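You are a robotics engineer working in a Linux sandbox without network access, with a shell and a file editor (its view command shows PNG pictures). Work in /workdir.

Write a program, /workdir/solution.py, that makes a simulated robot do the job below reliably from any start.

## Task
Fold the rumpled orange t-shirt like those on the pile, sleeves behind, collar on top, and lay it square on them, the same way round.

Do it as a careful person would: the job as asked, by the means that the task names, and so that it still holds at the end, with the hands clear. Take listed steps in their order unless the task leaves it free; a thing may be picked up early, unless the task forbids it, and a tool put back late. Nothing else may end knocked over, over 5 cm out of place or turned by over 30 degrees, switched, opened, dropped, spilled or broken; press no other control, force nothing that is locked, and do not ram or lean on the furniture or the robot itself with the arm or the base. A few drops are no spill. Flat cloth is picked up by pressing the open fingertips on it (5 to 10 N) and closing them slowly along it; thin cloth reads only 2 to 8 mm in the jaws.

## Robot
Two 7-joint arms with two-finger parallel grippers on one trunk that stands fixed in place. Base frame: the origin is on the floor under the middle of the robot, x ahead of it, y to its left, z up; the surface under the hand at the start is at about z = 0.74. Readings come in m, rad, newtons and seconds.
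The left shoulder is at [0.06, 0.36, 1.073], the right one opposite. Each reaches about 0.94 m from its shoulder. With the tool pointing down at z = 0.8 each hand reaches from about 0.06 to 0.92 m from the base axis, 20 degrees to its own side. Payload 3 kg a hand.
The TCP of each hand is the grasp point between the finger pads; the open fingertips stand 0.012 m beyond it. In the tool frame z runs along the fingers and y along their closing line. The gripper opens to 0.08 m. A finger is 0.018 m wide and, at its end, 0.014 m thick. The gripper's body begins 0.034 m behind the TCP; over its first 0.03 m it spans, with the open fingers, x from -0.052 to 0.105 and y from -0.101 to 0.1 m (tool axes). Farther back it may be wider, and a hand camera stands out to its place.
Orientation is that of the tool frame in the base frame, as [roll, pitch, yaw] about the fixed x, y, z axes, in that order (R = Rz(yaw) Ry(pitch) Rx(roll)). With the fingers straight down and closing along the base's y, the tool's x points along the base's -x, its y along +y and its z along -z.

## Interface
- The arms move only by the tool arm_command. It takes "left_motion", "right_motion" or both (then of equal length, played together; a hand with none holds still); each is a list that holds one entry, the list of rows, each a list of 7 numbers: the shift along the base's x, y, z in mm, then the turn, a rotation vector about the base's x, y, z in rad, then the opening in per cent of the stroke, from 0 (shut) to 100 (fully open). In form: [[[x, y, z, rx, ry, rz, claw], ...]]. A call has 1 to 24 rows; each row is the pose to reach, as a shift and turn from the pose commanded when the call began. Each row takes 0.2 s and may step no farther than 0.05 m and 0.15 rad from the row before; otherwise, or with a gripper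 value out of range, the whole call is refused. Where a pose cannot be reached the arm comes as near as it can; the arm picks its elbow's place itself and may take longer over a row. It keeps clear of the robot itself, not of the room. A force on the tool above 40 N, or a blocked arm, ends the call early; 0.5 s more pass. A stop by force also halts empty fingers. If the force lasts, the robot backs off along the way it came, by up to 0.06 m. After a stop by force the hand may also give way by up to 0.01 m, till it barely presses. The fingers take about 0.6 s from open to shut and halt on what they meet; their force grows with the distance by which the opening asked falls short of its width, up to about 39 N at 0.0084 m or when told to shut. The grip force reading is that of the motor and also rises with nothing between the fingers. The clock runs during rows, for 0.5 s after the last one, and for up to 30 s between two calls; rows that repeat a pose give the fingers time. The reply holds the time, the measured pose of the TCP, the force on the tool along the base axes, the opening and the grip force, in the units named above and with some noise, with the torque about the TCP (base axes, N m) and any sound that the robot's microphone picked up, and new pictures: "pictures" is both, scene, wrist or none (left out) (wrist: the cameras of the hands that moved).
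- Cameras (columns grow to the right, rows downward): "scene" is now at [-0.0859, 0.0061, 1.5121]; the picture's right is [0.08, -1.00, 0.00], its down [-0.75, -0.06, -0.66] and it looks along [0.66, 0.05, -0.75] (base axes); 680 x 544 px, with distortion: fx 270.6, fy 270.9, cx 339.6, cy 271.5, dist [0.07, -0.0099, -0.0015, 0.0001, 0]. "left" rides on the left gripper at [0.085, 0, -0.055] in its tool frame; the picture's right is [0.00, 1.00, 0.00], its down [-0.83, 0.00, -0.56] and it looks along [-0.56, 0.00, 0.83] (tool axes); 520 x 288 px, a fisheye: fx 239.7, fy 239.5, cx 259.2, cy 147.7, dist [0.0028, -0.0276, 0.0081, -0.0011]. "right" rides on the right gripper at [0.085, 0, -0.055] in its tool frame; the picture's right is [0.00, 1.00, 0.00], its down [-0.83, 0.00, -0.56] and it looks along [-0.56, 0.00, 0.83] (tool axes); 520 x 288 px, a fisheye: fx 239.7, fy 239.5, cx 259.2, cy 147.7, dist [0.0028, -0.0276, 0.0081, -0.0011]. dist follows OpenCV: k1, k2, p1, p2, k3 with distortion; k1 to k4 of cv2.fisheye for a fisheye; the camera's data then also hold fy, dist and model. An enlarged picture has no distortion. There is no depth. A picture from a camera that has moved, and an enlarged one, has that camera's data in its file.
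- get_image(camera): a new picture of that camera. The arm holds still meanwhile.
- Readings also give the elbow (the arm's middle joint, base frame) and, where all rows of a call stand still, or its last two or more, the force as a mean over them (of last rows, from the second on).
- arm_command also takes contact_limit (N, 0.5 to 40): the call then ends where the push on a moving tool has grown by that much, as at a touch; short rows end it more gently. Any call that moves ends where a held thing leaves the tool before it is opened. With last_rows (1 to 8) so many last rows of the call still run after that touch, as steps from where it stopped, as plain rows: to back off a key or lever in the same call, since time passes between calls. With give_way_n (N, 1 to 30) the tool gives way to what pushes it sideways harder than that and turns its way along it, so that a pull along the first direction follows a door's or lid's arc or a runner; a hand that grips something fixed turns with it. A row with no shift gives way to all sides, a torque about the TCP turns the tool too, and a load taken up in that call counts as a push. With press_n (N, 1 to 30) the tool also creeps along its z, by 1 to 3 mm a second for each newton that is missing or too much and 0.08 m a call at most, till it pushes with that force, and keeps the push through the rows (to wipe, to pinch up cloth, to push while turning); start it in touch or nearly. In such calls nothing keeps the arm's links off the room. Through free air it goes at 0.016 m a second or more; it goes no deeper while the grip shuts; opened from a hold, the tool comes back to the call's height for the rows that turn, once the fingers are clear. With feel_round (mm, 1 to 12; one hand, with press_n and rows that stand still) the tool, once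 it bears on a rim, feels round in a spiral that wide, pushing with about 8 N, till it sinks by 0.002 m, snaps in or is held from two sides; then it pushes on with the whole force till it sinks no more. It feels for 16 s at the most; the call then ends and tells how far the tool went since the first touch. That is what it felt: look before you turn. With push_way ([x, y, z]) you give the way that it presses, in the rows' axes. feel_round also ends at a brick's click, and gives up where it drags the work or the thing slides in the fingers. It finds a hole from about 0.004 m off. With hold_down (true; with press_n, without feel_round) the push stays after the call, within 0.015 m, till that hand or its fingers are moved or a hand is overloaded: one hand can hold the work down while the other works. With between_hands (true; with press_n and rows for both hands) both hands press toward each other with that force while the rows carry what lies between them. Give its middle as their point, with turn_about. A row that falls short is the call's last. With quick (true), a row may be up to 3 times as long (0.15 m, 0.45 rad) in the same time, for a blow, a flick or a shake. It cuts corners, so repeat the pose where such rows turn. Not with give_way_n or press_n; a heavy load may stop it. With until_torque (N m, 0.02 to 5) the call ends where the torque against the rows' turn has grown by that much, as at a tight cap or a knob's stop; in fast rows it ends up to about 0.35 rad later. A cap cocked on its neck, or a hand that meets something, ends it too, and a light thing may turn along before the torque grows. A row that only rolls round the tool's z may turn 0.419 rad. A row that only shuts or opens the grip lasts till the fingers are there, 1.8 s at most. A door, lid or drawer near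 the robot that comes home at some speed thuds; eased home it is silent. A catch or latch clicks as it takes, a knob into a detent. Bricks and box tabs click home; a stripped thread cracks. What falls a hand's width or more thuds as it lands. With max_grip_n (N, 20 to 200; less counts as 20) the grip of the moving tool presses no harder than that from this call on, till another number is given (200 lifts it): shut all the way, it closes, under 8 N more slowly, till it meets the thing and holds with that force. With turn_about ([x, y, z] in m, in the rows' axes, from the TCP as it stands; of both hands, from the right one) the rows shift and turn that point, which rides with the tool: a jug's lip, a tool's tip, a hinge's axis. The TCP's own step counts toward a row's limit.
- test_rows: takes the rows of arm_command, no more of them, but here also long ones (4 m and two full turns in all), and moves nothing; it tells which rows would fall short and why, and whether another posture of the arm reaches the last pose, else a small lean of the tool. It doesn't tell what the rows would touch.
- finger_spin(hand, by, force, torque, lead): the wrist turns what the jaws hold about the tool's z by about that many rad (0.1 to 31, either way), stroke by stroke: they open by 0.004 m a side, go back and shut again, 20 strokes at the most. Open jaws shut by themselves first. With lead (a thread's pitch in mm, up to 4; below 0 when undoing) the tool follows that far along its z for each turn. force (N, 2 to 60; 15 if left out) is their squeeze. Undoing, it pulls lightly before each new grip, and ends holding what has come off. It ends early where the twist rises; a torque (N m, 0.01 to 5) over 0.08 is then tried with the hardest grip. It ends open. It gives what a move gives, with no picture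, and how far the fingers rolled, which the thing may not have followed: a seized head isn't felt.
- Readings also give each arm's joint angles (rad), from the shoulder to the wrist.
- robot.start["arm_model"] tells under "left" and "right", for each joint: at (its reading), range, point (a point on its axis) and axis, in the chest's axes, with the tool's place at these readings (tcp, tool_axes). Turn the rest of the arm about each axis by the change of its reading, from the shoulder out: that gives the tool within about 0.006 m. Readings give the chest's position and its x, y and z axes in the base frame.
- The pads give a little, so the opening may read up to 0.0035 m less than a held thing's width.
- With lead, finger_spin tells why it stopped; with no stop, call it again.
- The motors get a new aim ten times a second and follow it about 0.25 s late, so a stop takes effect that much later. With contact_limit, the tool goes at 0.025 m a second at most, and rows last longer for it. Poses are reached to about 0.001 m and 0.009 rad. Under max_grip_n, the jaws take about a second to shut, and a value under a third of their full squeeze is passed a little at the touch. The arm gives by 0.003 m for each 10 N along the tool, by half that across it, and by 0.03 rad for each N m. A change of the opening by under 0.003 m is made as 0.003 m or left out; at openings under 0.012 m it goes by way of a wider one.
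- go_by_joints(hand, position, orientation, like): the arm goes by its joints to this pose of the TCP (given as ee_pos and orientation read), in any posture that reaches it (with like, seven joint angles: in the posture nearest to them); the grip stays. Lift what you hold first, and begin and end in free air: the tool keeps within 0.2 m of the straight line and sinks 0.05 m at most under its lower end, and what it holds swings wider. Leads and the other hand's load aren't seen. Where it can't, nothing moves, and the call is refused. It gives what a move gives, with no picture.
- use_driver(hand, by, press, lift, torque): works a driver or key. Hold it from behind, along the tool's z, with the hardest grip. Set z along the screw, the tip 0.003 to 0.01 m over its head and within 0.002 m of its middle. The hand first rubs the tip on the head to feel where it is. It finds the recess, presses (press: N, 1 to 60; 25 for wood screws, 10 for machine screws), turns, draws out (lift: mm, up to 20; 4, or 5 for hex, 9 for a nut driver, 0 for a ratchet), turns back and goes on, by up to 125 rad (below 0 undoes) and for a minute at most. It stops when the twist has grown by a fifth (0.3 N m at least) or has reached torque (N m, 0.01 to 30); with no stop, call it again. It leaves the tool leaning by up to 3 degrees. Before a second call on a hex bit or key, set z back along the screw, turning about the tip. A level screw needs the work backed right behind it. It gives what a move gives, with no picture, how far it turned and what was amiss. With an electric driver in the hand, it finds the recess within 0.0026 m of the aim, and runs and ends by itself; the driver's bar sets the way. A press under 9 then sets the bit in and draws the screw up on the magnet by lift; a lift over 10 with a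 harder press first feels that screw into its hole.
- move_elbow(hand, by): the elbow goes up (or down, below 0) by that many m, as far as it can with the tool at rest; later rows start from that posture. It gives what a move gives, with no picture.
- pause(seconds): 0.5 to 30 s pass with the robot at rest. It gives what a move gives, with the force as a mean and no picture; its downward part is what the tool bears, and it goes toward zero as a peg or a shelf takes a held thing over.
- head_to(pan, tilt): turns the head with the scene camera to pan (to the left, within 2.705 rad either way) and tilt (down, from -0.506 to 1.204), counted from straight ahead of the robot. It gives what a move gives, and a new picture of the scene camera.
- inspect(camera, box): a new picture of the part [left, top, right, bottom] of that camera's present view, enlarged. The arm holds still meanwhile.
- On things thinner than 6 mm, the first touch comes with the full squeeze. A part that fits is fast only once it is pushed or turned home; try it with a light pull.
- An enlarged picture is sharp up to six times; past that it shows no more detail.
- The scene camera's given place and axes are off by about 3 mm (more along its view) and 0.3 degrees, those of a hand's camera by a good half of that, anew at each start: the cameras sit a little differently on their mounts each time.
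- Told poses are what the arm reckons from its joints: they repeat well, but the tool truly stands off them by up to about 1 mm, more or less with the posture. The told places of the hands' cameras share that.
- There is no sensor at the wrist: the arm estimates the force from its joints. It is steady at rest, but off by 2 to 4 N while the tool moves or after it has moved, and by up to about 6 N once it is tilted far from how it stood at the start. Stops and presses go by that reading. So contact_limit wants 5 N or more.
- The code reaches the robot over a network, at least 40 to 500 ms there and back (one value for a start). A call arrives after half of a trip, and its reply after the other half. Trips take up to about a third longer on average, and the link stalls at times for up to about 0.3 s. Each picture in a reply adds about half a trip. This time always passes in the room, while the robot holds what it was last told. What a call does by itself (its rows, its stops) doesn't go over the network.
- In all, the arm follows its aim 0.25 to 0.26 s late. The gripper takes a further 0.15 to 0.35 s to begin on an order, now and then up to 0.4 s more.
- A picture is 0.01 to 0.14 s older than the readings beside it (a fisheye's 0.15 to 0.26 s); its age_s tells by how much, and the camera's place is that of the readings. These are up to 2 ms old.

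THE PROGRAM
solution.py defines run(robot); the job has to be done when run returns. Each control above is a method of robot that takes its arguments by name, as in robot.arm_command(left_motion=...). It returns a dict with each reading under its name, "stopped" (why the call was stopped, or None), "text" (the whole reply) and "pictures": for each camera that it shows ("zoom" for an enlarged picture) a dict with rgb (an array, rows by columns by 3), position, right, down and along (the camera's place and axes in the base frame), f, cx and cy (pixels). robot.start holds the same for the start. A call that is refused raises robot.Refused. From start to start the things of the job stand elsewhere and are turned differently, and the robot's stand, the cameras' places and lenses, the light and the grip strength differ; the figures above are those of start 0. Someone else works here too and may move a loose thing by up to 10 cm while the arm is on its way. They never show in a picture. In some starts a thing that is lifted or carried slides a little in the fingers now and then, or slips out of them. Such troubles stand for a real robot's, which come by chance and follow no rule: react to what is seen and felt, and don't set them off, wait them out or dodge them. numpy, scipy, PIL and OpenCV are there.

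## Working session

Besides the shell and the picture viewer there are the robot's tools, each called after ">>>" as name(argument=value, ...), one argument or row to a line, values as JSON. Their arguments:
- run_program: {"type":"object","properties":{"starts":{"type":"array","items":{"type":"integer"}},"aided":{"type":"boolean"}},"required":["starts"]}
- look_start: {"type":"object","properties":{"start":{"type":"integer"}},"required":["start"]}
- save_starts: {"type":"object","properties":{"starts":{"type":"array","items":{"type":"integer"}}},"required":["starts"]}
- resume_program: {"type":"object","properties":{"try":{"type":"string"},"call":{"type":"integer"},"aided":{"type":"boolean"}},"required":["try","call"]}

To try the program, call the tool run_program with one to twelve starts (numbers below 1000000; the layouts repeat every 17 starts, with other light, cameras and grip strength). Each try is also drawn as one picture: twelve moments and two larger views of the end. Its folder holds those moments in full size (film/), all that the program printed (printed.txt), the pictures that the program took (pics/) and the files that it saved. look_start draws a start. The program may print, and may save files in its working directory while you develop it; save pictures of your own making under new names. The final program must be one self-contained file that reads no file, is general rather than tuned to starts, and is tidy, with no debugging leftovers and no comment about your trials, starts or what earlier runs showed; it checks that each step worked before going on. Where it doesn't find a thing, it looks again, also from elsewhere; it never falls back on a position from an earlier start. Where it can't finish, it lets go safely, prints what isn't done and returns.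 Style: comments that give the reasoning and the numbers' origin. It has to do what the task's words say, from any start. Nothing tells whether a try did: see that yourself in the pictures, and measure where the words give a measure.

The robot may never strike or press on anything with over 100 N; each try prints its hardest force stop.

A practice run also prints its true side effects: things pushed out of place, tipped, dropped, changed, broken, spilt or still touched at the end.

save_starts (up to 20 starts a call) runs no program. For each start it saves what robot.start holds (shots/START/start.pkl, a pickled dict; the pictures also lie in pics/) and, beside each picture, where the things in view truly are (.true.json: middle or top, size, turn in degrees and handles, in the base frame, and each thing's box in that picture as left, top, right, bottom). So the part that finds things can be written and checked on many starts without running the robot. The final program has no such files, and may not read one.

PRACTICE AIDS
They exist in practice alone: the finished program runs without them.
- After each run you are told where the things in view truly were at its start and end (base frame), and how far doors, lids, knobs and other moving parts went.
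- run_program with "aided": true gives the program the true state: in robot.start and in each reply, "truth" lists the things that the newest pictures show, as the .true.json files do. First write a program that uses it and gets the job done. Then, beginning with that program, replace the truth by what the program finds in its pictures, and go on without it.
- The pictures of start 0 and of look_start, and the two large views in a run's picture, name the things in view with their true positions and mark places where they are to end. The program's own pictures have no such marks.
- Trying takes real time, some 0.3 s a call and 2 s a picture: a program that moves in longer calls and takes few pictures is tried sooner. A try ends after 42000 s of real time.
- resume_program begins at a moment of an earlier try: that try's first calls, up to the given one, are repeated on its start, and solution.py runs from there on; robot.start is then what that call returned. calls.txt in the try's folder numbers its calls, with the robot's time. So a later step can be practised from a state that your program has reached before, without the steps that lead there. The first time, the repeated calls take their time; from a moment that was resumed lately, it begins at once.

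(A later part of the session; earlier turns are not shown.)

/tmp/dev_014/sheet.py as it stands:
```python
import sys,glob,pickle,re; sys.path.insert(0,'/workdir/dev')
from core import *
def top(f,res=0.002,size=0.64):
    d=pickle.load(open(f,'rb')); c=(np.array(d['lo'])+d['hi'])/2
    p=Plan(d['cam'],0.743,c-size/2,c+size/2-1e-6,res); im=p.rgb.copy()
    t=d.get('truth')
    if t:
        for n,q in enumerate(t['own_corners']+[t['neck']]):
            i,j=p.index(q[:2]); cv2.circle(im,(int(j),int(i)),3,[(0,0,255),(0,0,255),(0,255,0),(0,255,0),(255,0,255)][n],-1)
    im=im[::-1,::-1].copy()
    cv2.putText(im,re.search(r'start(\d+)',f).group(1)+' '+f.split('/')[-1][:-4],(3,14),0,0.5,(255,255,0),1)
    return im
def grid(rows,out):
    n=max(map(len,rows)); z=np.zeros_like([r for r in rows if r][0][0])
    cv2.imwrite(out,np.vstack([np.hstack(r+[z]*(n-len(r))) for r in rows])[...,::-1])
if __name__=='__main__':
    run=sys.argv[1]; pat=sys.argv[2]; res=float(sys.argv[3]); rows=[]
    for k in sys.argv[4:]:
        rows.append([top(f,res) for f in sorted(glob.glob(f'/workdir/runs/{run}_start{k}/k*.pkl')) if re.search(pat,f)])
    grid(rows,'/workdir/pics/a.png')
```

```bash
cd /workdir; cat dev/c_hands.py dev/log.py
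```

```text
# ---------------------------------------------------------------- the workplace

def choose_site(table, pile):
    """Where the flat shirt is to lie: a frame at its collar, with v toward the hem."""
    x, y, angle = (g.ravel() for g in np.meshgrid(table.near + np.arange(-0.005, 0.3, 0.01), np.arange(-0.15, 0.4, 0.01),
                                                  np.arange(-0.6, 0.61, 0.1)))

    def place(u, v):
        return np.stack([x + v * np.cos(angle) - u * np.sin(angle), y + v * np.sin(angle) + u * np.cos(angle)], -1)

    def over(excess):
        return np.maximum(excess, 0)

    cost = 0.15 * abs(angle) + 0.1 * abs(y) + 0.1 * x
    for u, v in CUT:
        room = table.room(place(u, LENGTH - v))
        cost += 0.2 * over(0.03 - room) + 10 * over(-0.005 - room) + 10 * over(0.05 - pile.beyond(place(u, LENGTH - v)))
    for hand in HANDS:
        def stretch(u, v):
            return np.linalg.norm(place(SIDE[hand] * u, v) - shoulder(hand)[:2], axis=1)

        # The hands work at the collar, shoulders and sleeves, and out to the hem and a little beyond.
        for u, v in ((0.07, 0.02), (0.125, 0.05), (0.26, 0.08)):
            cost += 10 * over(CRAMPED + 0.015 - stretch(u, v))
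        cost += 3 * over(stretch(0.125, 0.48) - 0.89) + over(stretch(0.14, 0.42) - 0.76) + 2 * over(stretch(-0.045, 0.11) - 0.76)
        cost += 10 * over(place(SIDE[hand] * 0.14, 0.42)[:, 0] + 0.15 - table.far)
        # A hand at a sleeve's tip spans 0.1 m to the side.
        beside = place(SIDE[hand] * 0.35, 0.11)
        cost += 1 * over(0.02 - pile.beyond(beside)) + 10 * over(beside[:, 1] + 0.04 - table.left)
    best = np.argmin(cost)
    DEV("site", x[best].round(3), y[best].round(3), angle[best].round(2), cost[best].round(3))  #DEV
    return Frame(np.array([x[best], y[best]]), float(angle[best]))


class Grip(NamedTuple):
    """A hand's pose with its open fingertips on the table, and the way into the cloth along its jaws."""
    pose: Pose
    inward: np.ndarray
    cost: float


class Worker:
    """Looking at the table, and picking up and putting down cloth."""

    def __init__(self, robot):
        self.arms = Arms(robot)
        self.eyes = Eyes(robot)
        self.table = find_table(self.eyes.scene)
        self.top = TOLD_TOP
        self.pile = None
        self.site = None

    def above(self, xy, height):
        """The TCP's place with the fingertips so high over the table."""
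        return at(xy, self.top + TIP + height)

    def park(self, hands=HANDS, first=()):
        """Raises the hands out of the scene camera's view, well away from the walls."""
        arms = self.arms
        aside = {"left": min(0.38, self.table.left - 0.17), "right": -0.38}
        last = {**arms.pose, **(first[-1] if first else {})}
        rise = {h: arms.aim(h, at(last[h].pos, max(last[h].pos[2], self.top + 0.16)), claw=last[h].claw) for h in hands}
        parked = {h: arms.aim(h, [0.55, aside[h], self.top + 0.36], -SIDE[h] * 0.5, 45) for h in hands}
        if first or any(dist(parked[h].pos, arms.pose[h].pos) > 0.02 for h in hands):
            arms.move(*first, rise, parked)
        for hand in hands:
            arms.untwist(hand)

    # ------------------------------------------------------------ looking

    def survey(self):
        self.park()
        for pan in (-0.3, 0.3, None):
            wide = self.overview()
            piles = [s for s in wide.shapes() if s.print_centre() is not None and s.fill() > 0.88]
            if piles:
                break
            if pan is None:
                raise GiveUp("no pile of folded shirts is in view")
            self.eyes.turn(pan)
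        self.table = find_table(wide.cam)
        self.feel_table(wide)
        self.pile = self.measure_folded(piles[0].centre, self.top + 0.04)
        self.park(["right"])
        # A hand's camera is near and well mounted, so its view of the print corrects the scene camera.
        seen = self.eyes.enlarged(self.pile.top, self.pile.print_at - 0.1, self.pile.print_at + 0.1).shapes()
        if seen and seen[0].print_centre() is not None:
            self.eyes.offset += at(self.pile.print_at - seen[0].print_centre(), 0)
        self.site = choose_site(self.table, self.pile)
        DEV("survey", np.round(self.table, 3), self.top, self.eyes.offset.round(4))  #DEV

    def feel_table(self, wide):
        """Touches a bare spot, as gently as cloth is pressed, to learn the table's height."""
        bare = ndimage.distance_transform_edt(~wide.orange) * wide.cell > 0.14
        bare &= (self.table.room(wide.xy) > 0.16) & (np.linalg.norm(wide.xy - shoulder("left")[:2], axis=-1) > CRAMPED + 0.05)
        spots = wide.xy[bare]
        xy = spots[np.argmin(np.linalg.norm(spots - (0.55, 0.25), axis=1))]
        arms = self.arms
        arms.move({"left": arms.aim("left", self.above(xy, 0.15))}, {"left": arms.aim("left", self.above(xy, 0.025))})
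        for _ in range(3):
            self.press(["left"], 6, 10)
            if arms.force("left") > 4:
                self.top = arms.pose["left"].pos[2] - TIP
                return self.park(["left"])
        raise GiveUp("the table isn't where it was told to be")

    def overview(self):
        t = self.table
        return Plan(self.eyes.take("scene"), self.top + 0.003, (t.near - 0.04, t.right), (t.far - 0.015, t.left), 0.004)

    def follow_pile(self, cam):
        """Notices from its print whether someone has moved the pile."""
        pile = self.pile
        plan = Plan(cam, pile.top, pile.print_at - 0.2, pile.print_at + 0.2, 0.003)
        pale = ndimage.binary_closing(ndimage.binary_fill_holes(plan.orange) & ~plan.orange, iterations=3)
        labels, count = ndimage.label(pale)
        patches = [plan.xy[labels == k] for k in range(1, count + 1)]
        shifts = [p.mean(0) - pile.print_at for p in patches if len(p) * plan.cell**2 > 2 * PRINT_RADIUS**2]
        shift = min(shifts, key=np.linalg.norm, default=np.zeros(2))
        if 0.015 < np.linalg.norm(shift) < 0.13:
            DEV("PILE MOVED", shift)  #DEV
            self.pile = pile._replace(frame=pile.frame._replace(origin=pile.frame.origin + shift), print_at=pile.print_at + shift)
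            self.site = choose_site(self.table, self.pile)

    def beside_pile(self, plan):
        """The cells that the pile neither covers nor hides from this camera."""
        eye, corners = plan.cam["position"], self.pile.corners(0.012)
        cast = eye[:2] + (corners - eye[:2]) * (eye[2] - plan.z) / (eye[2] - self.pile.top)
        return ~plan.inside(np.vstack([corners, cast]))

    def look(self):
        """The shirt's outline on the table."""
        for pan in (-0.3, 0.3, None):
            wide = self.overview()
            self.follow_pile(wide.cam)
            shapes = wide.shapes(self.beside_pile(wide))
            if shapes:
                plan = self.eyes.enlarged(wide.z, shapes[0].points.min(0) - 0.04, shapes[0].points.max(0) + 0.04)
                shapes = plan.shapes(self.beside_pile(plan) & (self.table.room(plan.xy) > -0.04))
            if shapes:
                KEEP("look", cam=plan.cam, lo=plan.low, hi=plan.xy[-1, -1], site=tuple(self.site))  #DEV
                return shapes[0]
            if pan is not None:
                self.eyes.turn(pan)
        raise GiveUp("the shirt isn't on the table")

    def viewpoints(self, hand, xy, z, asides=(0.0,)):
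        """Poses with the hand's camera 0.38 m over a point, or so far aside of that; none if out of reach."""
        now = self.arms.pose[hand].yaw
        options = [(math.inf, [])]
        for yaw in now + np.arange(-3.6, 3.7, 0.2):
            for slant in (0.0, 0.2, 0.4):
                # The part of the view that the fingers leave free looks 0.42 rad off the tool's axis.
                pose = Pose(np.zeros(3), yaw, -way(yaw) * (0.42 - slant), 100)
                pos = at(xy - way(yaw) * 0.38 * math.tan(slant), z + 0.38) - pose.rotation().apply([0.085, 0, -0.055])
                poses = [pose.shifted(pos + at(normal(way(yaw)) * aside, 0)) for aside in asides]
                if all(reaches(hand, p.pos, p.lean) and wrist_room(hand, p.pos, yaw) > 0.3 and self.table.clears(p)
                       and dist(p.pos[:2], shoulder(hand)[:2]) > CRAMPED for p in poses):
                    options.append((abs(yaw - now) + 6 * slant, poses))
        return min(options, key=lambda o: o[0])[1]

    def look_down(self, hand, xy, z, asides=(0.0,)):
        poses = self.viewpoints(hand, xy, z, asides)
        if not poses:
            raise Mishap("a hand's camera can't be brought over the cloth")
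        cams = []
        for pose in poses:
            # The repeated pose lets the arm settle, since the picture is older than the reading.
            self.arms.move({hand: pose}, {hand: pose})
            cams.append(self.eyes.take(hand))
        return cams

    def measure_folded(self, xy, top):
        """Measures a folded shirt near xy from two sides; the parallax of its print gives its height."""
        cams = self.look_down("right", xy, top, (-0.05, 0.05))
        KEEP("folded", cam=cams[0], cams=cams, lo=xy - 0.2, hi=xy + 0.2)  #DEV

        def nearest(shapes):
            shape = min(shapes, key=lambda s: dist(s.centre, xy), default=None)
            if shape is None or shape.print_centre() is None:
                raise Mishap("no print shows on top of the folded shirt")
            return shape

        eyes = np.array([cam["position"] for cam in cams])
        rays = [nearest(Plan(cam, top, xy - 0.22, xy + 0.22).shapes()).print_centre() - cam["position"][:2] for cam in cams]
        scale = (eyes[1] - eyes[0])[:2] @ (rays[0] - rays[1]) / dist(*rays)**2
        top = eyes[:, 2].mean() - scale * (eyes[:, 2].mean() - top)
        plans = [Plan(cam, top, xy - 0.22, xy + 0.22) for cam in cams]
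        shape = nearest(plans[0].shapes(ndimage.binary_fill_holes(plans[1].orange)))
        frame, size = shape.box()
        # The print lies toward the fold, so the collar is at the other end.
        print_at = shape.print_centre()
        frame = frame._replace(angle=min(frame.angle + np.arange(4) * math.pi / 2,
                                         key=lambda a: way(a) @ (print_at - frame.origin)))
        frame = frame._replace(angle=wrap(frame.angle))
        size = np.ptp(frame.own(shape.rim), axis=0)
        DEV("folded", frame.origin.round(3), round(math.degrees(frame.angle), 1), size.round(3), "top", round(top, 3), "print", frame.own(print_at).round(3), "fill", round(shape.area / np.prod(size), 3), _PILE[0])  #DEV
        return Folded(frame, size, float(top), print_at, shape)

    # ------------------------------------------------------------ handling cloth

    def grips(self, hand, spot, turn=0.0, askew=1.6, rise=0.0, claw=45):
        """The ways for a hand to pinch at a spot, best first.

        The jaws close toward the cloth, one fingertip on it and one just off its edge; at most
        `askew` rad off that line where reach or walls demand it. The wrist keeps room for `turn`.
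        """
        found = []
        for off in np.arange(-1.5, 1.6, 0.3):
            # Across a pointed tip, the fingers must stand farther in to find cloth under them.
            xy = spot.xy + spot.inward * (0.016 + (0.014 if spot.pointed else -0.004) * abs(math.sin(off)))
            if abs(off) > askew + 0.01 or dist(xy, shoulder(hand)[:2]) < CRAMPED - 0.02 or self.table.room(xy) < 0.005:
                continue
            closing = heading(spot.inward) + off
            for yaw in closing + (np.arange(-3, 4) + 0.5) * math.pi:
                if min(wrist_room(hand, xy, yaw), wrist_room(hand, xy, yaw + turn)) < 0.55:
                    continue
                # Only a lean about the closing line keeps both fingertips down; the camera's side has less room.
                ahead = way(yaw) @ outward(hand, xy) > 0
                lean = lean_to_reach(hand, self.above(xy, rise), way(yaw) * (1 if ahead else -1), 0.2 if ahead else 0.6)
                if lean is None:
                    continue
                size = np.linalg.norm(lean)
                pose = Pose(self.above(xy, rise + TIP * (math.cos(size) - 1) + HALF_FINGER * math.sin(size)), yaw, lean, claw)
                if self.table.clears(pose) and self.clears_pile(pose):
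                    cost = abs(off) + 2 * size + 0.1 * abs(yaw + turn + SIDE[hand] * 0.7)
                    found.append(Grip(pose, way(closing) * math.cos(off), cost))
        return sorted(found, key=lambda g: g.cost)

    def clears_pile(self, pose):
        """The underside of the gripper's body is hardly higher over the table than the pile is."""
        under = pose.body()[::2]
        rim = np.vstack([np.linspace(a, b, 8) for a in under for b in under])
        return not ((self.pile.beyond(rim[:, :2]) < 0.005) & (rim[:, 2] < self.pile.top)).any()

    def grip_pair(self, spots, turn=0.0, **options):
        """The best grips of both hands at two spots, the left hand at the left one; None if there are none."""
        spots = sorted(spots, key=lambda s: -s.xy[1])
        lefts, rights = (self.grips(hand, spot, turn, **options) for hand, spot in zip(HANDS, spots))
        pairs = sorted(((a, b) for a in lefts for b in rights), key=lambda p: p[0].cost + p[1].cost)
        return next((dict(zip(HANDS, pair)) for pair in pairs if apart(pair[0].pose, pair[1].pose)), None)

    def press(self, hands, force, rows=4):
        self.arms.move({**{h: self.arms.pose[h] for h in hands}, "rows": rows}, press_n=force, push_way=[0, 0, -1])

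    def pinch(self, grips, thick=0.003, force=6):
        """Presses the open fingertips on the cloth and closes them along it."""
        if not grips:
            raise Mishap("the cloth is out of the hands' reach")
        arms = self.arms

        def over(height):
            return {h: g.pose.shifted(UP * height) for h, g in grips.items()}

        hover = {h: arms.aim(h, p.pos, p.yaw, p.claw, p.lean) for h, p in over(0.13).items()}
        arms.move(hover, over(thick + 0.025), {**over(thick + 0.004), "rows": 2})
        self.press(grips, force)
        if min(arms.force(h) for h in grips) < force / 2:
            self.press(grips, force)
        felt = {h: arms.pose[h].pos[2] - g.pose.pos[2] for h, g in grips.items()}
        DEV("   thickness", {h: round(1000 * v, 1) for h, v in felt.items()}, {h: round(g.cost, 2) for h, g in grips.items()})  #DEV
        # Jaws that shut while they bear on the bare table jam, so there the push is taken off first.
        ready = {h: arms.pose[h].shifted(UP * (0.0025 if felt[h] < 0.0008 else 0)) for h in grips}
        # Going inward while closing, the outer finger does most of the travel and the cloth stays put.
        shut = {h: ready[h].shifted(at(g.inward * 0.009, 0))._replace(claw=0) for h, g in grips.items()}
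        arms.move(*([ready] if min(felt.values()) < 0.0008 else []), {**shut, "rows": 4}, {**shut, "rows": 3})

    def carry(self, *stages):
        """Moves with cloth in the jaws, and checks that it is still there."""
        self.arms.move(*stages)
        self.check_held([h for h in HANDS if h in stages[-1]])

    def check_held(self, hands):
        if not all(self.arms.holds(h) for h in hands):
            raise Mishap("the cloth isn't in the jaws")

    def let_go(self, hands, claw=35, sweep=(0.0, 0.0)):
        """Opens just wide enough to free the cloth, waits for the fingers, and parks."""
        opened = {h: self.arms.pose[h].shifted(UP * 0.0025)._replace(claw=claw) for h in hands}
        away = {h: p.shifted(at(sweep, 0.02)) for h, p in opened.items()}
        self.park(hands, [opened, {**opened, "rows": 4}, {**away, "rows": 2}])


import time, pickle, sys
_OUT=open('full.txt','w')
def DEV(*a): print(*a,file=_OUT,flush=True)
_T0=time.time(); _N=[0]; _TRUTH=[None]
_PILE=[None]
def _truth(rep):
    p=[(t['centre'][:2],t['yaw'],t['tilt']) for t in rep.get('truth',[]) or [] if 'yaw' in t and 'folded' in t['name']]
    if p: _PILE[0]=p
    for t in rep.get('truth',[]) or []:
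        if 'own_corners' in t: _TRUTH[0]=t; return t
def LOG(arms, rows, options, done):
    r=arms.reading; t=_truth(r)
    s=f"[{time.time()-_T0:.0f}s t={r['t']}] {len(rows)} rows {options or ''} {'' if done else 'NOT DONE'}"
    for h in rows[0]:
        s+=f" | {h[0]} {r[h+'_ee_pos']} err={dist(r[h+'_ee_pos'],rows[-1][h].pos)*1000:.0f} yaw={rows[-1][h].yaw:.2f} lean={np.linalg.norm(rows[-1][h].lean):.2f} F={r[h+'_wrist_force']} gap={r[h+'_finger_gap']} g={r[h+'_grip_force']} q={[round(v,1) for v in r[h+'_joint angles']]}"
    DEV(s)
    if not done or r['stopped']: DEV('   !!', r['stopped'], '|', ' / '.join(l for l in r['text'].split('\n') if not l.startswith(('left_','right_','chest','head','t:','left joints','right joints')))[:400])
    if t: DEV('      T', t['own_corners'], t['neck'], t['lies_open'], t['top_z'])
def KEEP(name, **what):
    _N[0]+=1
    what['truth']=_TRUTH[0]; what['pile']=_PILE[0]
    pickle.dump(what, open(f'k{_N[0]:02d}_{name}.pkl','wb'))
    DEV('   keep', _N[0], name, _PILE[0])
LAY={0:0.6105,1:0.4585,2:0.6274,3:0.5425,4:0.5904,5:0.4799,6:0.4323,7:0.5441,8:0.6322,9:0.5885,10:0.5816,11:0.6428,12:0.5078,13:0.5464,14:0.5243,15:0.5398,16:0.5756}
NEAR={0:.285,1:.19,2:.28,3:.235,4:.44,5:.24,6:.24,7:.285,8:.24,9:.29,10:.29,11:.39,12:.29,13:.24,14:.24,15:.24,16:.19}
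def layout(robot):
    return min(LAY,key=lambda k:abs(LAY[k]-robot.start['left_ee_pos'][0]))
```

```bash
cd /workdir; cat dev/d_job.py; cat dev/xbase.py dev/x1.py
```

```text
# ---------------------------------------------------------------- the job

BITE = 0.034         # cloth that a pinch gathers from the edge: the 16 mm inset and half of the opening
HALF_WIDTH = 0.09    # the side folds' distance from the middle; rounding adds a few mm


class Job(Worker):
    rounds = 9

    # ------------------------------------------------------------ unfolding

    def spread_out(self):
        """Gets the shirt flat and face down at the site, collar toward the robot."""
        done, failed = [], []
        while True:
            shape = self.look()
            flat = shape.flat_frame()
            face_up = flat is not None and shape.print_centre() is not None
            if flat is not None and not face_up and self.at_site(flat):
                return shape, flat
            self.rounds -= 1
            if self.rounds < 0:
                raise GiveUp("the shirt could not be spread out")
            turned_over = face_up and self.at_site(flat)
            kind, grips, turn = ("rope", None, 0) if turned_over else self.choose_hold(shape, done, failed)
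            DEV("HOLD", kind, round(turn, 2), "face up" if turned_over else "")  #DEV
            try:
                if grips:
                    self.pinch(grips, 0.004 if kind == "hem" else 0.008)
                    self.lay_flat(kind, turn)
                elif turned_over:
                    # The wearer's left side must come to the right hand, and that is where a rope's held end goes.
                    self.lay_rope(self.sleeve(shape, flat, -1))
                else:
                    # After a failure, another side of the cloth is tried.
                    self.lay_rope(self.true_tip(shape, way(2.0 * (failed.count("rope") // 2))))
                done, failed = done + [kind], []
            except Mishap as mishap:
                DEV("MISHAP", mishap)  #DEV
                failed.append(kind)
                if self.recover():
                    done, failed = done + ["rope"], []

    def at_site(self, frame):
        return abs(wrap(frame.angle - self.site.angle - math.pi)) < 0.3 and dist(frame.place([0, LENGTH]), self.site.origin) < 0.07

    def choose_hold(self, shape, done, failed):
        """The best two-handed hold that the outline offers, its grips and the turn that squares it; else a rope."""
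        across = normal(way(self.site.angle))
        ends = [shape.tip(across), shape.tip(-across)]
        holds = [("hem", shape.hem_corners() if done[-3:] != ["hem"] * 3 else None)]
        if done[-1:] == ["rope"]:
            holds.append(("ends", ends))
        elif done[-1:] == ["ends"] or done[-2:] == ["ends", "sleeves"]:
            # The ends were a sleeve and the opposite hem corner. The other sleeve hung lowest and now lies
            # farthest out; of the two ends, its fellow is the one farther from it.
            far = shape.tip(way(self.site.angle))
            holds.append(("sleeves", [far, max(ends, key=lambda end: dist(end.xy, far.xy))]))
        for kind, spots in holds:
            if spots is None or failed.count(kind) > 1:
                continue
            line = unit(spots[0].xy - spots[1].xy)
            turn = wrap(heading(across) - heading(line if line[1] > 0 else -line))
            # With one hand behind the other, the arms would meet.
            grips = self.grip_pair(spots, turn) if abs(line[1]) > 0.3 else None
            if grips:
                return kind, grips, turn
        return "rope", None, 0

    def true_tip(self, shape, toward):
        """The cloth's tip on one side. The scene camera casts high folds over it, so a hand's camera looks too."""
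        plan = shape.plan
        xy = shape.tip(toward).xy - toward * 0.05
        hand = next((h for h in HANDS if self.viewpoints(h, xy, self.top)), None)
        if hand is None:
            return shape.tip(toward)
        cam = self.look_down(hand, xy, self.top)[0]
        KEEP("tip", cam=cam, lo=xy - 0.2, hi=xy + 0.2)  #DEV
        top_view = Plan(cam, plan.z, plan.low, plan.xy[-1, -1] + plan.cell / 2)
        unseen = ~top_view.seen | (np.linalg.norm(plan.xy - xy, axis=-1) > 0.14)
        return (plan.shapes(shape.mask & (top_view.orange | unseen)) or [shape])[0].tip(toward)

    def lay_rope(self, spot, rise=0.0):
        """Hangs the shirt from one point and lays it out in a line, which puts the point farthest from it at the other end."""
        options = [(grip.cost + (0.5 if hand == "right" else 0), hand, grip)
                   for hand in HANDS for grip in self.grips(hand, spot, rise=rise)[:1]]
        if not options:
            raise Mishap("the cloth's tip is out of reach")
        _, hand, grip = min(options, key=lambda o: o[0])
        DEV("ROPE", hand, spot.xy.round(3), spot.inward.round(2))  #DEV
        self.park([h for h in HANDS if h != hand])
        self.pinch({hand: grip}, 0.01)
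        self.trail(hand)

    def trail(self, hand):
        """Lays what one hand holds across the site, the held end to the right. It hangs about 0.5 m long."""
        arms = self.arms
        now = arms.pose[hand].pos
        self.carry({hand: arms.aim(hand, at(now, max(now[2], self.top + 0.15)))})
        start = next((u for u in np.arange(0.28, 0, -0.02) if in_reach(hand, self.above(self.site.place([u, 0.15]), 0.53))), 0)
        path = [(start, 0.53), (start - 0.06, 0.42), (-0.17, 0.05), (-0.23, 0.02)]
        self.carry(*({hand: arms.aim(hand, self.above(self.site.place([u, 0.15]), height))} for u, height in path))
        self.let_go([hand])

    def lay_flat(self, kind, turn):
        """Hangs the shirt between both hands and draws it out on the site, so that friction smooths it."""
        arms, site = self.arms, self.site
        yaw = {h: arms.pose[h].yaw + turn for h in HANDS}
        width = dist(arms.pose["left"].pos, arms.pose["right"].pos)

        def line(v, height, lean=None):
            return {h: arms.aim(h, self.above(site.place([SIDE[h] * width / 2, v]), height), yaw[h], lean=lean) for h in HANDS}

        def out_to(v, height):
            lines = [line(v - back, height) for back in np.arange(0, 0.15, 0.01)]
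            return next((poses for poses in lines if all(in_reach(h, poses[h].pos) for h in HANDS)), lines[-1])

        self.carry({h: arms.aim(h, arms.pose[h].pos + UP * 0.12) for h in HANDS})
        # Each path starts with the lower end just free and slants down, dragging it some 5 cm.
        if kind == "hem":
            back = -way(site.angle)
            path = [line(0.15, 0.46), line(-0.06, 0.44, back * 0.5), line(0.35, 0.06), line(LENGTH - 0.024, 0.012)]
        else:
            self.carry(line(0.25, 0.42))
            width = 0.56
            arms.try_move({**line(0.25, 0.42), "step": 0.01}, contact_limit=6)
            self.check_held(HANDS)
            width = dist(arms.pose["left"].pos, arms.pose["right"].pos) - 0.012
            path = [line(0.25, 0.42), out_to(0.47, 0.38), line(0.14, 0.05), line(0.09, 0.012)]
        self.carry(*path)
        self.let_go(HANDS)

    def recover(self):
        """Parks the hands after a miss, slip or stop; tells whether cloth that still hung was laid as a rope."""
        arms = self.arms
        hanging = [h for h in HANDS if arms.holds(h) and arms.pose[h].pos[2] > self.top + 0.1][:1]
        try:
            self.let_go([h for h in HANDS if h not in hanging])
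            if hanging:
                self.trail(hanging[0])
        except Mishap:
            self.free_hands()
            return False
        return bool(hanging)

    def free_hands(self):
        """Opens and parks one hand at a time, so that neither is in the other's way."""
        for hand in 2 * sorted(HANDS, key=lambda h: -self.arms.pose[h].pos[2]):
            try:
                self.let_go([hand])
            except Mishap:
                self.arms.untwist(hand)

    # ------------------------------------------------------------ folding

    @staticmethod
    def sleeve(shape, frame, side):
        """The outermost point of a sleeve; side is the sign of u, so 1 on the robot's right."""
        uv = frame.own(shape.rim) * [side, 1]
        best = np.argmax(np.where(uv[:, 1] > 0.18, uv[:, 0], -1))
        return Spot(shape.rim[best], -side * normal(way(frame.angle)))

    def fold_in(self, hand, spot, frame):
        """Takes a point of the side over to its mirror image in the fold line; the side follows it."""
        arms = self.arms
        grips = self.grips(hand, spot, askew=0.9)
        self.pinch(grips and {hand: grips[0]})
        u, v = frame.own(spot.xy)
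        start = arms.pose[hand].pos[:2]
        # The fold's rounding takes up a few mm of the flap.
        end = frame.place([math.copysign(1, u) * (2 * HALF_WIDTH - (abs(u) - BITE)), v])
        arc = [self.above(start + (end - start) * (1 - math.cos(t)) / 2, 0.003 + 0.003 * t + 0.33 * dist(start, end) * math.sin(t))
               for t in np.linspace(0, math.pi, 8)[1:]]
        self.carry(*({hand: arms.aim(hand, pos)} for pos in arc))
        self.let_go([hand])

    def fold_sides(self, shape, frame):
        """Folds both sides onto the back; returns the strip's outline."""
        for hand in HANDS:
            side = -SIDE[hand]
            self.fold_in(hand, self.sleeve(shape, frame, side), frame)
            shape = self.look()
            uv = frame.own(shape.rim) * [side, 1]
            DEV("side", hand, [round(uv[abs(uv[:, 1] - v) < 0.01, 0].max(initial=-1), 3) for v in (0.02, 0.1, 0.2, 0.3, 0.39)])  #DEV
            best = np.argmax(np.where(uv[:, 1] < 0.06, uv[:, 0], -1))
            if uv[best, 0] > HALF_WIDTH + 0.045:
                corner = frame.place([side * uv[best, 0], max(uv[best, 1], 0.025)])
                self.fold_in(hand, Spot(corner, -side * normal(way(frame.angle)), False), frame)
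                shape = self.look()
        return shape

    def fold_in_half(self, strip, frame):
        """Lifts the collar end, which draws the hem nearer, and lays it over onto the hem."""
        arms = self.arms
        axis = Frame(frame.place([0, LENGTH]), frame.angle + math.pi)
        uv = axis.own(strip.rim)
        end = uv[uv[:, 1] < 0.07, 0]
        middle = (end.min() + end.max()) / 2
        # The hands stand just outside the collar's rib, on the shoulders.
        spots = [Spot(axis.place([u, uv[abs(uv[:, 0] - u) < 0.005, 1].min()]), way(axis.angle), False)
                 for u in (middle + 0.072, middle - 0.072)]
        self.pinch(self.grip_pair(spots, askew=0.3), 0.007)
        held = {h: axis.own(arms.pose[h].pos[:2]) for h in HANDS}
        start = (held["left"] + held["right"]) / 2

        def line(u, v, height, lean=None):
            return {h: arms.aim(h, self.above(axis.place(held[h] - start + [u, v]), height), lean=lean) for h in HANDS}

        self.carry(line(start[0], start[1] + 0.02, 0.1), line(*start, VAR["lift"]), line(*start, VAR["lift"]))
        u, hem = self.find_hem(axis, start[1])
        # The shoulders end flush with the hem, so the fold comes halfway along the cloth between them.
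        land = hem - BITE + VAR["land"]
        radius = (NECK_BASE[1] - 0.01) / 2 - BITE
        fold = land - radius
        DEV("half", start.round(3), "hem", round(u, 3), round(hem, 3), "fold", round(fold, 3))  #DEV
        arc = [line(u, fold + radius * math.sin(t), 0.02 + 0.13 * math.cos(t), -way(axis.angle) * VAR["lean"] * math.sin(t))
               for t in np.linspace(0, math.pi / 2, 5)[1:]]
        self.carry(line(u, min(start[1], fold), 0.15), *arc)
        self.let_go(HANDS, sweep=way(axis.angle) * VAR["sweep"])
        return axis.place([u, hem - 0.105])

    def find_hem(self, axis, v):
        """The middle of the hem's edge, as the hands' cameras see it past the hanging strip."""
        centre = axis.place([0, v + 0.27])
        plans = [Plan(self.eyes.take(h), self.top + 0.008, centre - 0.22, centre + 0.22) for h in HANDS]
        KEEP("hem", cam=plans[0].cam, cams=[p.cam for p in plans], lo=centre - 0.22, hi=centre + 0.22)  #DEV
        within = (abs(axis.own(plans[0].xy) - [0, v + 0.27]) < [0.16, 0.17]).all(-1)
        shapes = plans[0].shapes(within & plans[1].orange)
        if not shapes:
            raise Mishap("the hem isn't where it should be")
        uv = axis.own(shapes[0].rim)
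        near_end = uv[uv[:, 1] > uv[:, 1].max() - 0.06]
        u = (near_end[:, 0].min() + near_end[:, 0].max()) / 2
        return u, float(np.median(near_end[abs(near_end[:, 0] - u) < 0.075, 1]))

    # ------------------------------------------------------------ placing

    def draw_onto_pile(self, packet):
        """Draws the packet by the middle of its right edge, which keeps the sleeves shut in.

        It follows the hand like a trailer with its axle 0.065 m behind its middle. The axle's
        path is a smooth curve that ends square to the pile, and the hand goes ahead of it.
        """
        arms, pile, hand = self.arms, self.pile, "right"
        turn = wrap(pile.frame.angle - packet.frame.angle)
        uv = packet.frame.own(packet.shape.rim)
        edge = packet.frame.place([uv[abs(uv[:, 1]) < 0.02, 0].min(), 0])
        grips = self.grips(hand, Spot(edge, normal(way(packet.frame.angle)), False), turn, askew=0.3, claw=60)
        self.pinch(grips and {hand: grips[0]}, 0.013, 9)
        yaw = arms.pose[hand].yaw
        bar = 0.065 - packet.frame.own(arms.pose[hand].pos[:2])[0]
        ends = [f.place([0.065, 0]) for f in (packet.frame, pile.frame)]
        ways = [-normal(way(f.angle)) * dist(*ends) for f in (packet.frame, pile.frame)]
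        curve = interpolate.CubicHermiteSpline([0, 1], ends, ways)
        shares = np.linspace(0, 1, 25)
        aheads = np.array([unit(d) for d in curve(shares, 1)])
        path = curve(shares) + aheads * (bar + VAR["past"] * shares[:, None])
        gone = np.r_[0, np.cumsum(np.linalg.norm(np.diff(path, axis=0), axis=1))]
        # Low at first; high over the pile, so that the drooping corners clear its edge and don't push it.
        heights = np.interp(gone[-1] - gone, [0, 0.03, 0.08, 0.15, 0.25, 0.33], [0.02, 0.06, 0.105, 0.11, 0.06, 0.02])
        heights = np.minimum(heights + pile.top - self.top, 0.015 + gone)
        stages = [{hand: arms.aim(hand, self.above(xy, height), yaw + wrap(heading(ahead) - heading(aheads[0])),
                                  lean=-ahead * min(0.55, 2.5 * run))}
                  for xy, height, ahead, run in list(zip(path, heights, aheads, gone))[1:]]
        self.carry(*stages)
        self.let_go([hand], 45)

    def do(self):
        self.survey()
        shape, frame = self.spread_out()
        DEV("FLAT", self.arms.reading["t"])  #DEV
        strip = self.fold_sides(shape, frame)
        xy = self.fold_in_half(strip, frame)
        self.look()
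        self.pile = self.measure_folded(self.pile.frame.origin, self.pile.top)
        packet = self.measure_folded(xy, self.top + 0.02)
        self.draw_onto_pile(packet)
        KEEP("end", cam=self.eyes.enlarged(self.pile.top, self.pile.frame.origin - 0.2, self.pile.frame.origin + 0.2).cam)  #DEV
        self.measure_folded(self.pile.frame.origin, self.pile.top + 0.02)
        self.park(["right"])


VAR = {}


def run(robot):
    k = layout(robot)  #DEV
    VAR.update(lift=0.24, land=0.0, lean=(0.0, 0.35)[k % 2], sweep=(0.0, 0.03)[k // 2 % 2], past=0.026)  #DEV
    DEV(k, VAR)  #DEV
    job = Job(robot)
    try:
        job.do()
    except (Mishap, GiveUp) as reason:
        print("Not done:", reason)
        DEV("NOT DONE", reason)  #DEV
        job.free_hands()


def quick(robot):
    """A job without the survey (resume experiments)."""
    job = Job(robot)
    job.top = 0.7403
    job.eyes.take("scene")
    xy, yaw, _ = _PILE[0][0]
    f = Frame(np.array(xy), math.radians(yaw + 90))
    job.pile = Folded(f, np.array([0.177, 0.213]), 0.778, f.place([0, -0.058]), None)
    job.site = choose_site(job.table, job.pile)
    return job


def snap(job, name, lo=(0.25, -0.35), hi=(0.85, 0.35), z=0.9):
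    cam = job.eyes.enlarged(z, np.array(lo), np.array(hi)).cam
    KEEP(name, cam=cam, lo=np.array(lo), hi=np.array(hi))


def hem_lay(self, turn):
    arms, site = self.arms, self.site
    yaw = {h: arms.pose[h].yaw + turn for h in HANDS}
    width = dist(arms.pose["left"].pos, arms.pose["right"].pos)

    def line(v, height, lean=None):
        return {h: arms.aim(h, self.above(site.place([SIDE[h] * width / 2, v]), height), yaw[h], lean=lean) for h in HANDS}
    back = -way(site.angle)
    self.carry({h: arms.aim(h, arms.pose[h].pos + UP * 0.12) for h in HANDS}, line(0.25, 0.46), line(0.36, 0.45))
    snap(self, "raw")
    self.carry(line(0.05, 0.17))
    snap(self, "raw", z=0.8)
    self.carry(line(-0.02, 0.36), line(-0.06, 0.44, back * 0.5))
    snap(self, "raw")
    self.carry(line(0.145, 0.25))
    snap(self, "raw", z=0.8)
    self.carry(line(0.35, 0.06), line(LENGTH - 0.024, 0.012))
    self.let_go(HANDS)


def fold_to(self, hand, spot, end, high):
    arms = self.arms
    grips = self.grips(hand, spot, askew=0.9)
    self.pinch(grips and {hand: grips[0]})
    start = arms.pose[hand].pos[:2]
    arc = [self.above(start + (end - start) * (1 - math.cos(t)) / 2, 0.003 + 0.003 * t + high * dist(start, end) * math.sin(t))
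           for t in np.linspace(0, math.pi, 8)[1:]]
    self.carry(*({hand: arms.aim(hand, pos)} for pos in arc))
    self.let_go([hand])


def run(robot):
    job = quick(robot)
    shape = job.look()
    kind, grips, turn = job.choose_hold(shape, [], [])
    job.pinch(grips, 0.004)
    hem_lay(job, turn)
    shape = job.look()
    frame = shape.flat_frame()
    flat = shape
    for hand, v in (("left", 0.06), ("right", 0.12)):
        side = -SIDE[hand]
        tip = frame.own(job.sleeve(flat, frame, side).xy)
        uv = frame.own(shape.rim) * [side, 1]
        u = uv[abs(uv[:, 1] - v) < 0.005, 0].max()
        inward = -side * normal(way(frame.angle))
        fold_to(job, hand, Spot(frame.place([side * u, v]), inward, False), frame.place([side * (2 * 0.08 - (u - BITE)), v]), 0.5)
        shape = job.look()
        fold_to(job, hand, job.sleeve(shape, frame, side), frame.place([side * (2 * 0.09 - (abs(tip[0]) - BITE)), tip[1]]), 0.33)
        shape = job.look()
```

```bash
cd /workdir; ls runs/015_start0 runs/015_start0/film runs/016_start0; cat dev/lib.py dev/sheet.py dev/show.py; cat runs/015_start0/printed.txt | head -40
```

```text
runs/015_start0:
calls.txt
film
film.png
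full.txt
k01_folded.pkl
k02_look.pkl
k03_tip.pkl
k04_look.pkl
k05_look.pkl
k06_look.pkl
k07_look.pkl
k08_look.pkl
k09_look.pkl
k10_hem.pkl
k11_look.pkl
k12_folded.pkl
k13_folded.pkl
k14_end.pkl
k15_folded.pkl
pics
printed.txt
solution.py

runs/015_start0/film:
00_0s.png
01_9s.png
02_21s.png
03_48s.png
04_59s.png
05_79s.png
06_95s.png
07_110s.png
08_125s.png
09_151s.png
10_171s.png
11_197s.png

runs/016_start0:
calls.txt
film
film.png
full.txt
k01_look.pkl
k02_raw.pkl
k03_raw.pkl
k04_raw.pkl
k05_raw.pkl
k06_look.pkl
k07_look.pkl
k08_look.pkl
k09_look.pkl
k10_look.pkl
pics
printed.txt
solution.py
# offline access to the current program's perception
import os,sys,pickle,glob,re
os.chdir('/tmp/w')
src=''.join(open('/workdir/dev/'+f).read() for f in ('a_head.py','log.py','b_eyes.py','c_hands.py','d_job.py'))
exec(src,globals())
def DEV(*a):
    if VERBOSE: print(*a)
VERBOSE=True
def load(run,k,n):
    return pickle.load(open(glob.glob(f'/workdir/runs/{run}_start{k}/k{n:02d}_*.pkl')[0],'rb'))
def save(im,name='a'): cv2.imwrite(f'/workdir/pics/{name}.png',np.ascontiguousarray(im[...,::-1]))
import sys,glob,pickle,re; sys.path.insert(0,'/workdir/dev')
from lib import *
def top(f,res=0.002,size=0.64,dots=True):
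    d=pickle.load(open(f,'rb')); z=0.743
    if 'lo' in d: c=(np.array(d['lo'])+d['hi'])/2
    else: c=np.array(d['pile'][0][0]); z=0.79
    if 'folded' in f and d.get('truth'): z=0.76 if d['truth']['centre'][2]<0.775 else 0.795
    p=Plan(d['cam'],z,c-size/2,c+size/2-1e-6,res); im=p.rgb.copy()
    t=d.get('truth')
    if t and dots:
        for n,q in enumerate(t['own_corners']+[t['neck']]):
            i,j=(q[:2]-p.low)/res; cv2.circle(im,(int(j),int(i)),2,[(0,0,255),(0,0,255),(0,255,0),(0,255,0),(255,0,255)][n],-1)
    if z>0.77 and d.get('pile'):
        xy,yaw,_=d['pile'][0]; q=Frame(np.array(xy),math.radians(yaw+90)).place(mirrored([(1,1),(1,-1)])*[.189/2,.229/2])
        cv2.polylines(im,[((q-p.low)/res)[:,::-1].astype(np.int32)],True,(0,255,255),1)
    im=im[::-1,::-1].copy()
    cv2.putText(im,re.search(r'start(\d+)',f).group(1)+' '+f.split('/')[-1][:-4],(3,14),0,0.5,(255,255,0),1)
    return im
def grid(rows,out='/workdir/pics/a.png'):
    n=max(map(len,rows)); z=np.zeros_like([r for r in rows if r][0][0])
    cv2.imwrite(out,np.vstack([np.hstack(r+[z]*(n-len(r))) for r in rows])[...,::-1])
def after(run,k,mark):
    s=open(f'/workdir/runs/{run}_start{k}/full.txt').read()
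    return max([int(n) for n in re.findall(r'keep (\d+)',s[:s.index(mark)])]) if mark in s else 99
if __name__=='__main__':
    # sheet.py RUN regex[@MARK] res[,size] starts...
    run=sys.argv[1]; pat,_,mark=sys.argv[2].partition('@'); a=[float(v) for v in sys.argv[3].split(',')]; rows=[]
    for k in sys.argv[4:]:
        n0=after(run,k,mark) if mark else 0
        rows.append([top(f,*a) for f in sorted(glob.glob(f'/workdir/runs/{run}_start{k}/k*.pkl')) if re.search(pat,f) and int(f.split('/')[-1][1:3])>=n0])
    grid(rows)
# show.py FOLDER cell_px columns [from]: plans (raw for *_raw) of all kept pictures
import sys; sys.path.insert(0,'/workdir/dev')
from sheet import *
def raw(f,n):
    im=pickle.load(open(f,'rb'))['cam']['rgb']; k=n/max(im.shape[:2]); im=cv2.resize(im,None,fx=k,fy=k,interpolation=cv2.INTER_AREA)
    out=np.zeros((n,n,3),np.uint8); out[:im.shape[0],:im.shape[1]]=im[:n,:n]; cv2.putText(out,f.split('/')[-1][:-4],(3,14),0,0.5,(255,255,0),1); return out
def tile(f,n,size):
    return raw(f,n) if 'raw' in f else top(f,size/n,size,False)
if __name__=='__main__':
    n=int(sys.argv[2]); c=int(sys.argv[3]); size=float(sys.argv[4]) if len(sys.argv)>4 else 0.56
    fs=[f for r in sys.argv[1].split(',') for f in sorted(glob.glob(f'/workdir/runs/{r}*/k*.pkl'))[int(sys.argv[5]) if len(sys.argv)>5 else 0:]]
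    ims=[tile(f,n,size) for f in fs]; grid([ims[i:i+c] for i in range(0,len(ims),c)])
    print([(f.split('/')[-1][:3],(pickle.load(open(f,'rb')).get('truth') or {}).get('top_z')) for f in fs])
```

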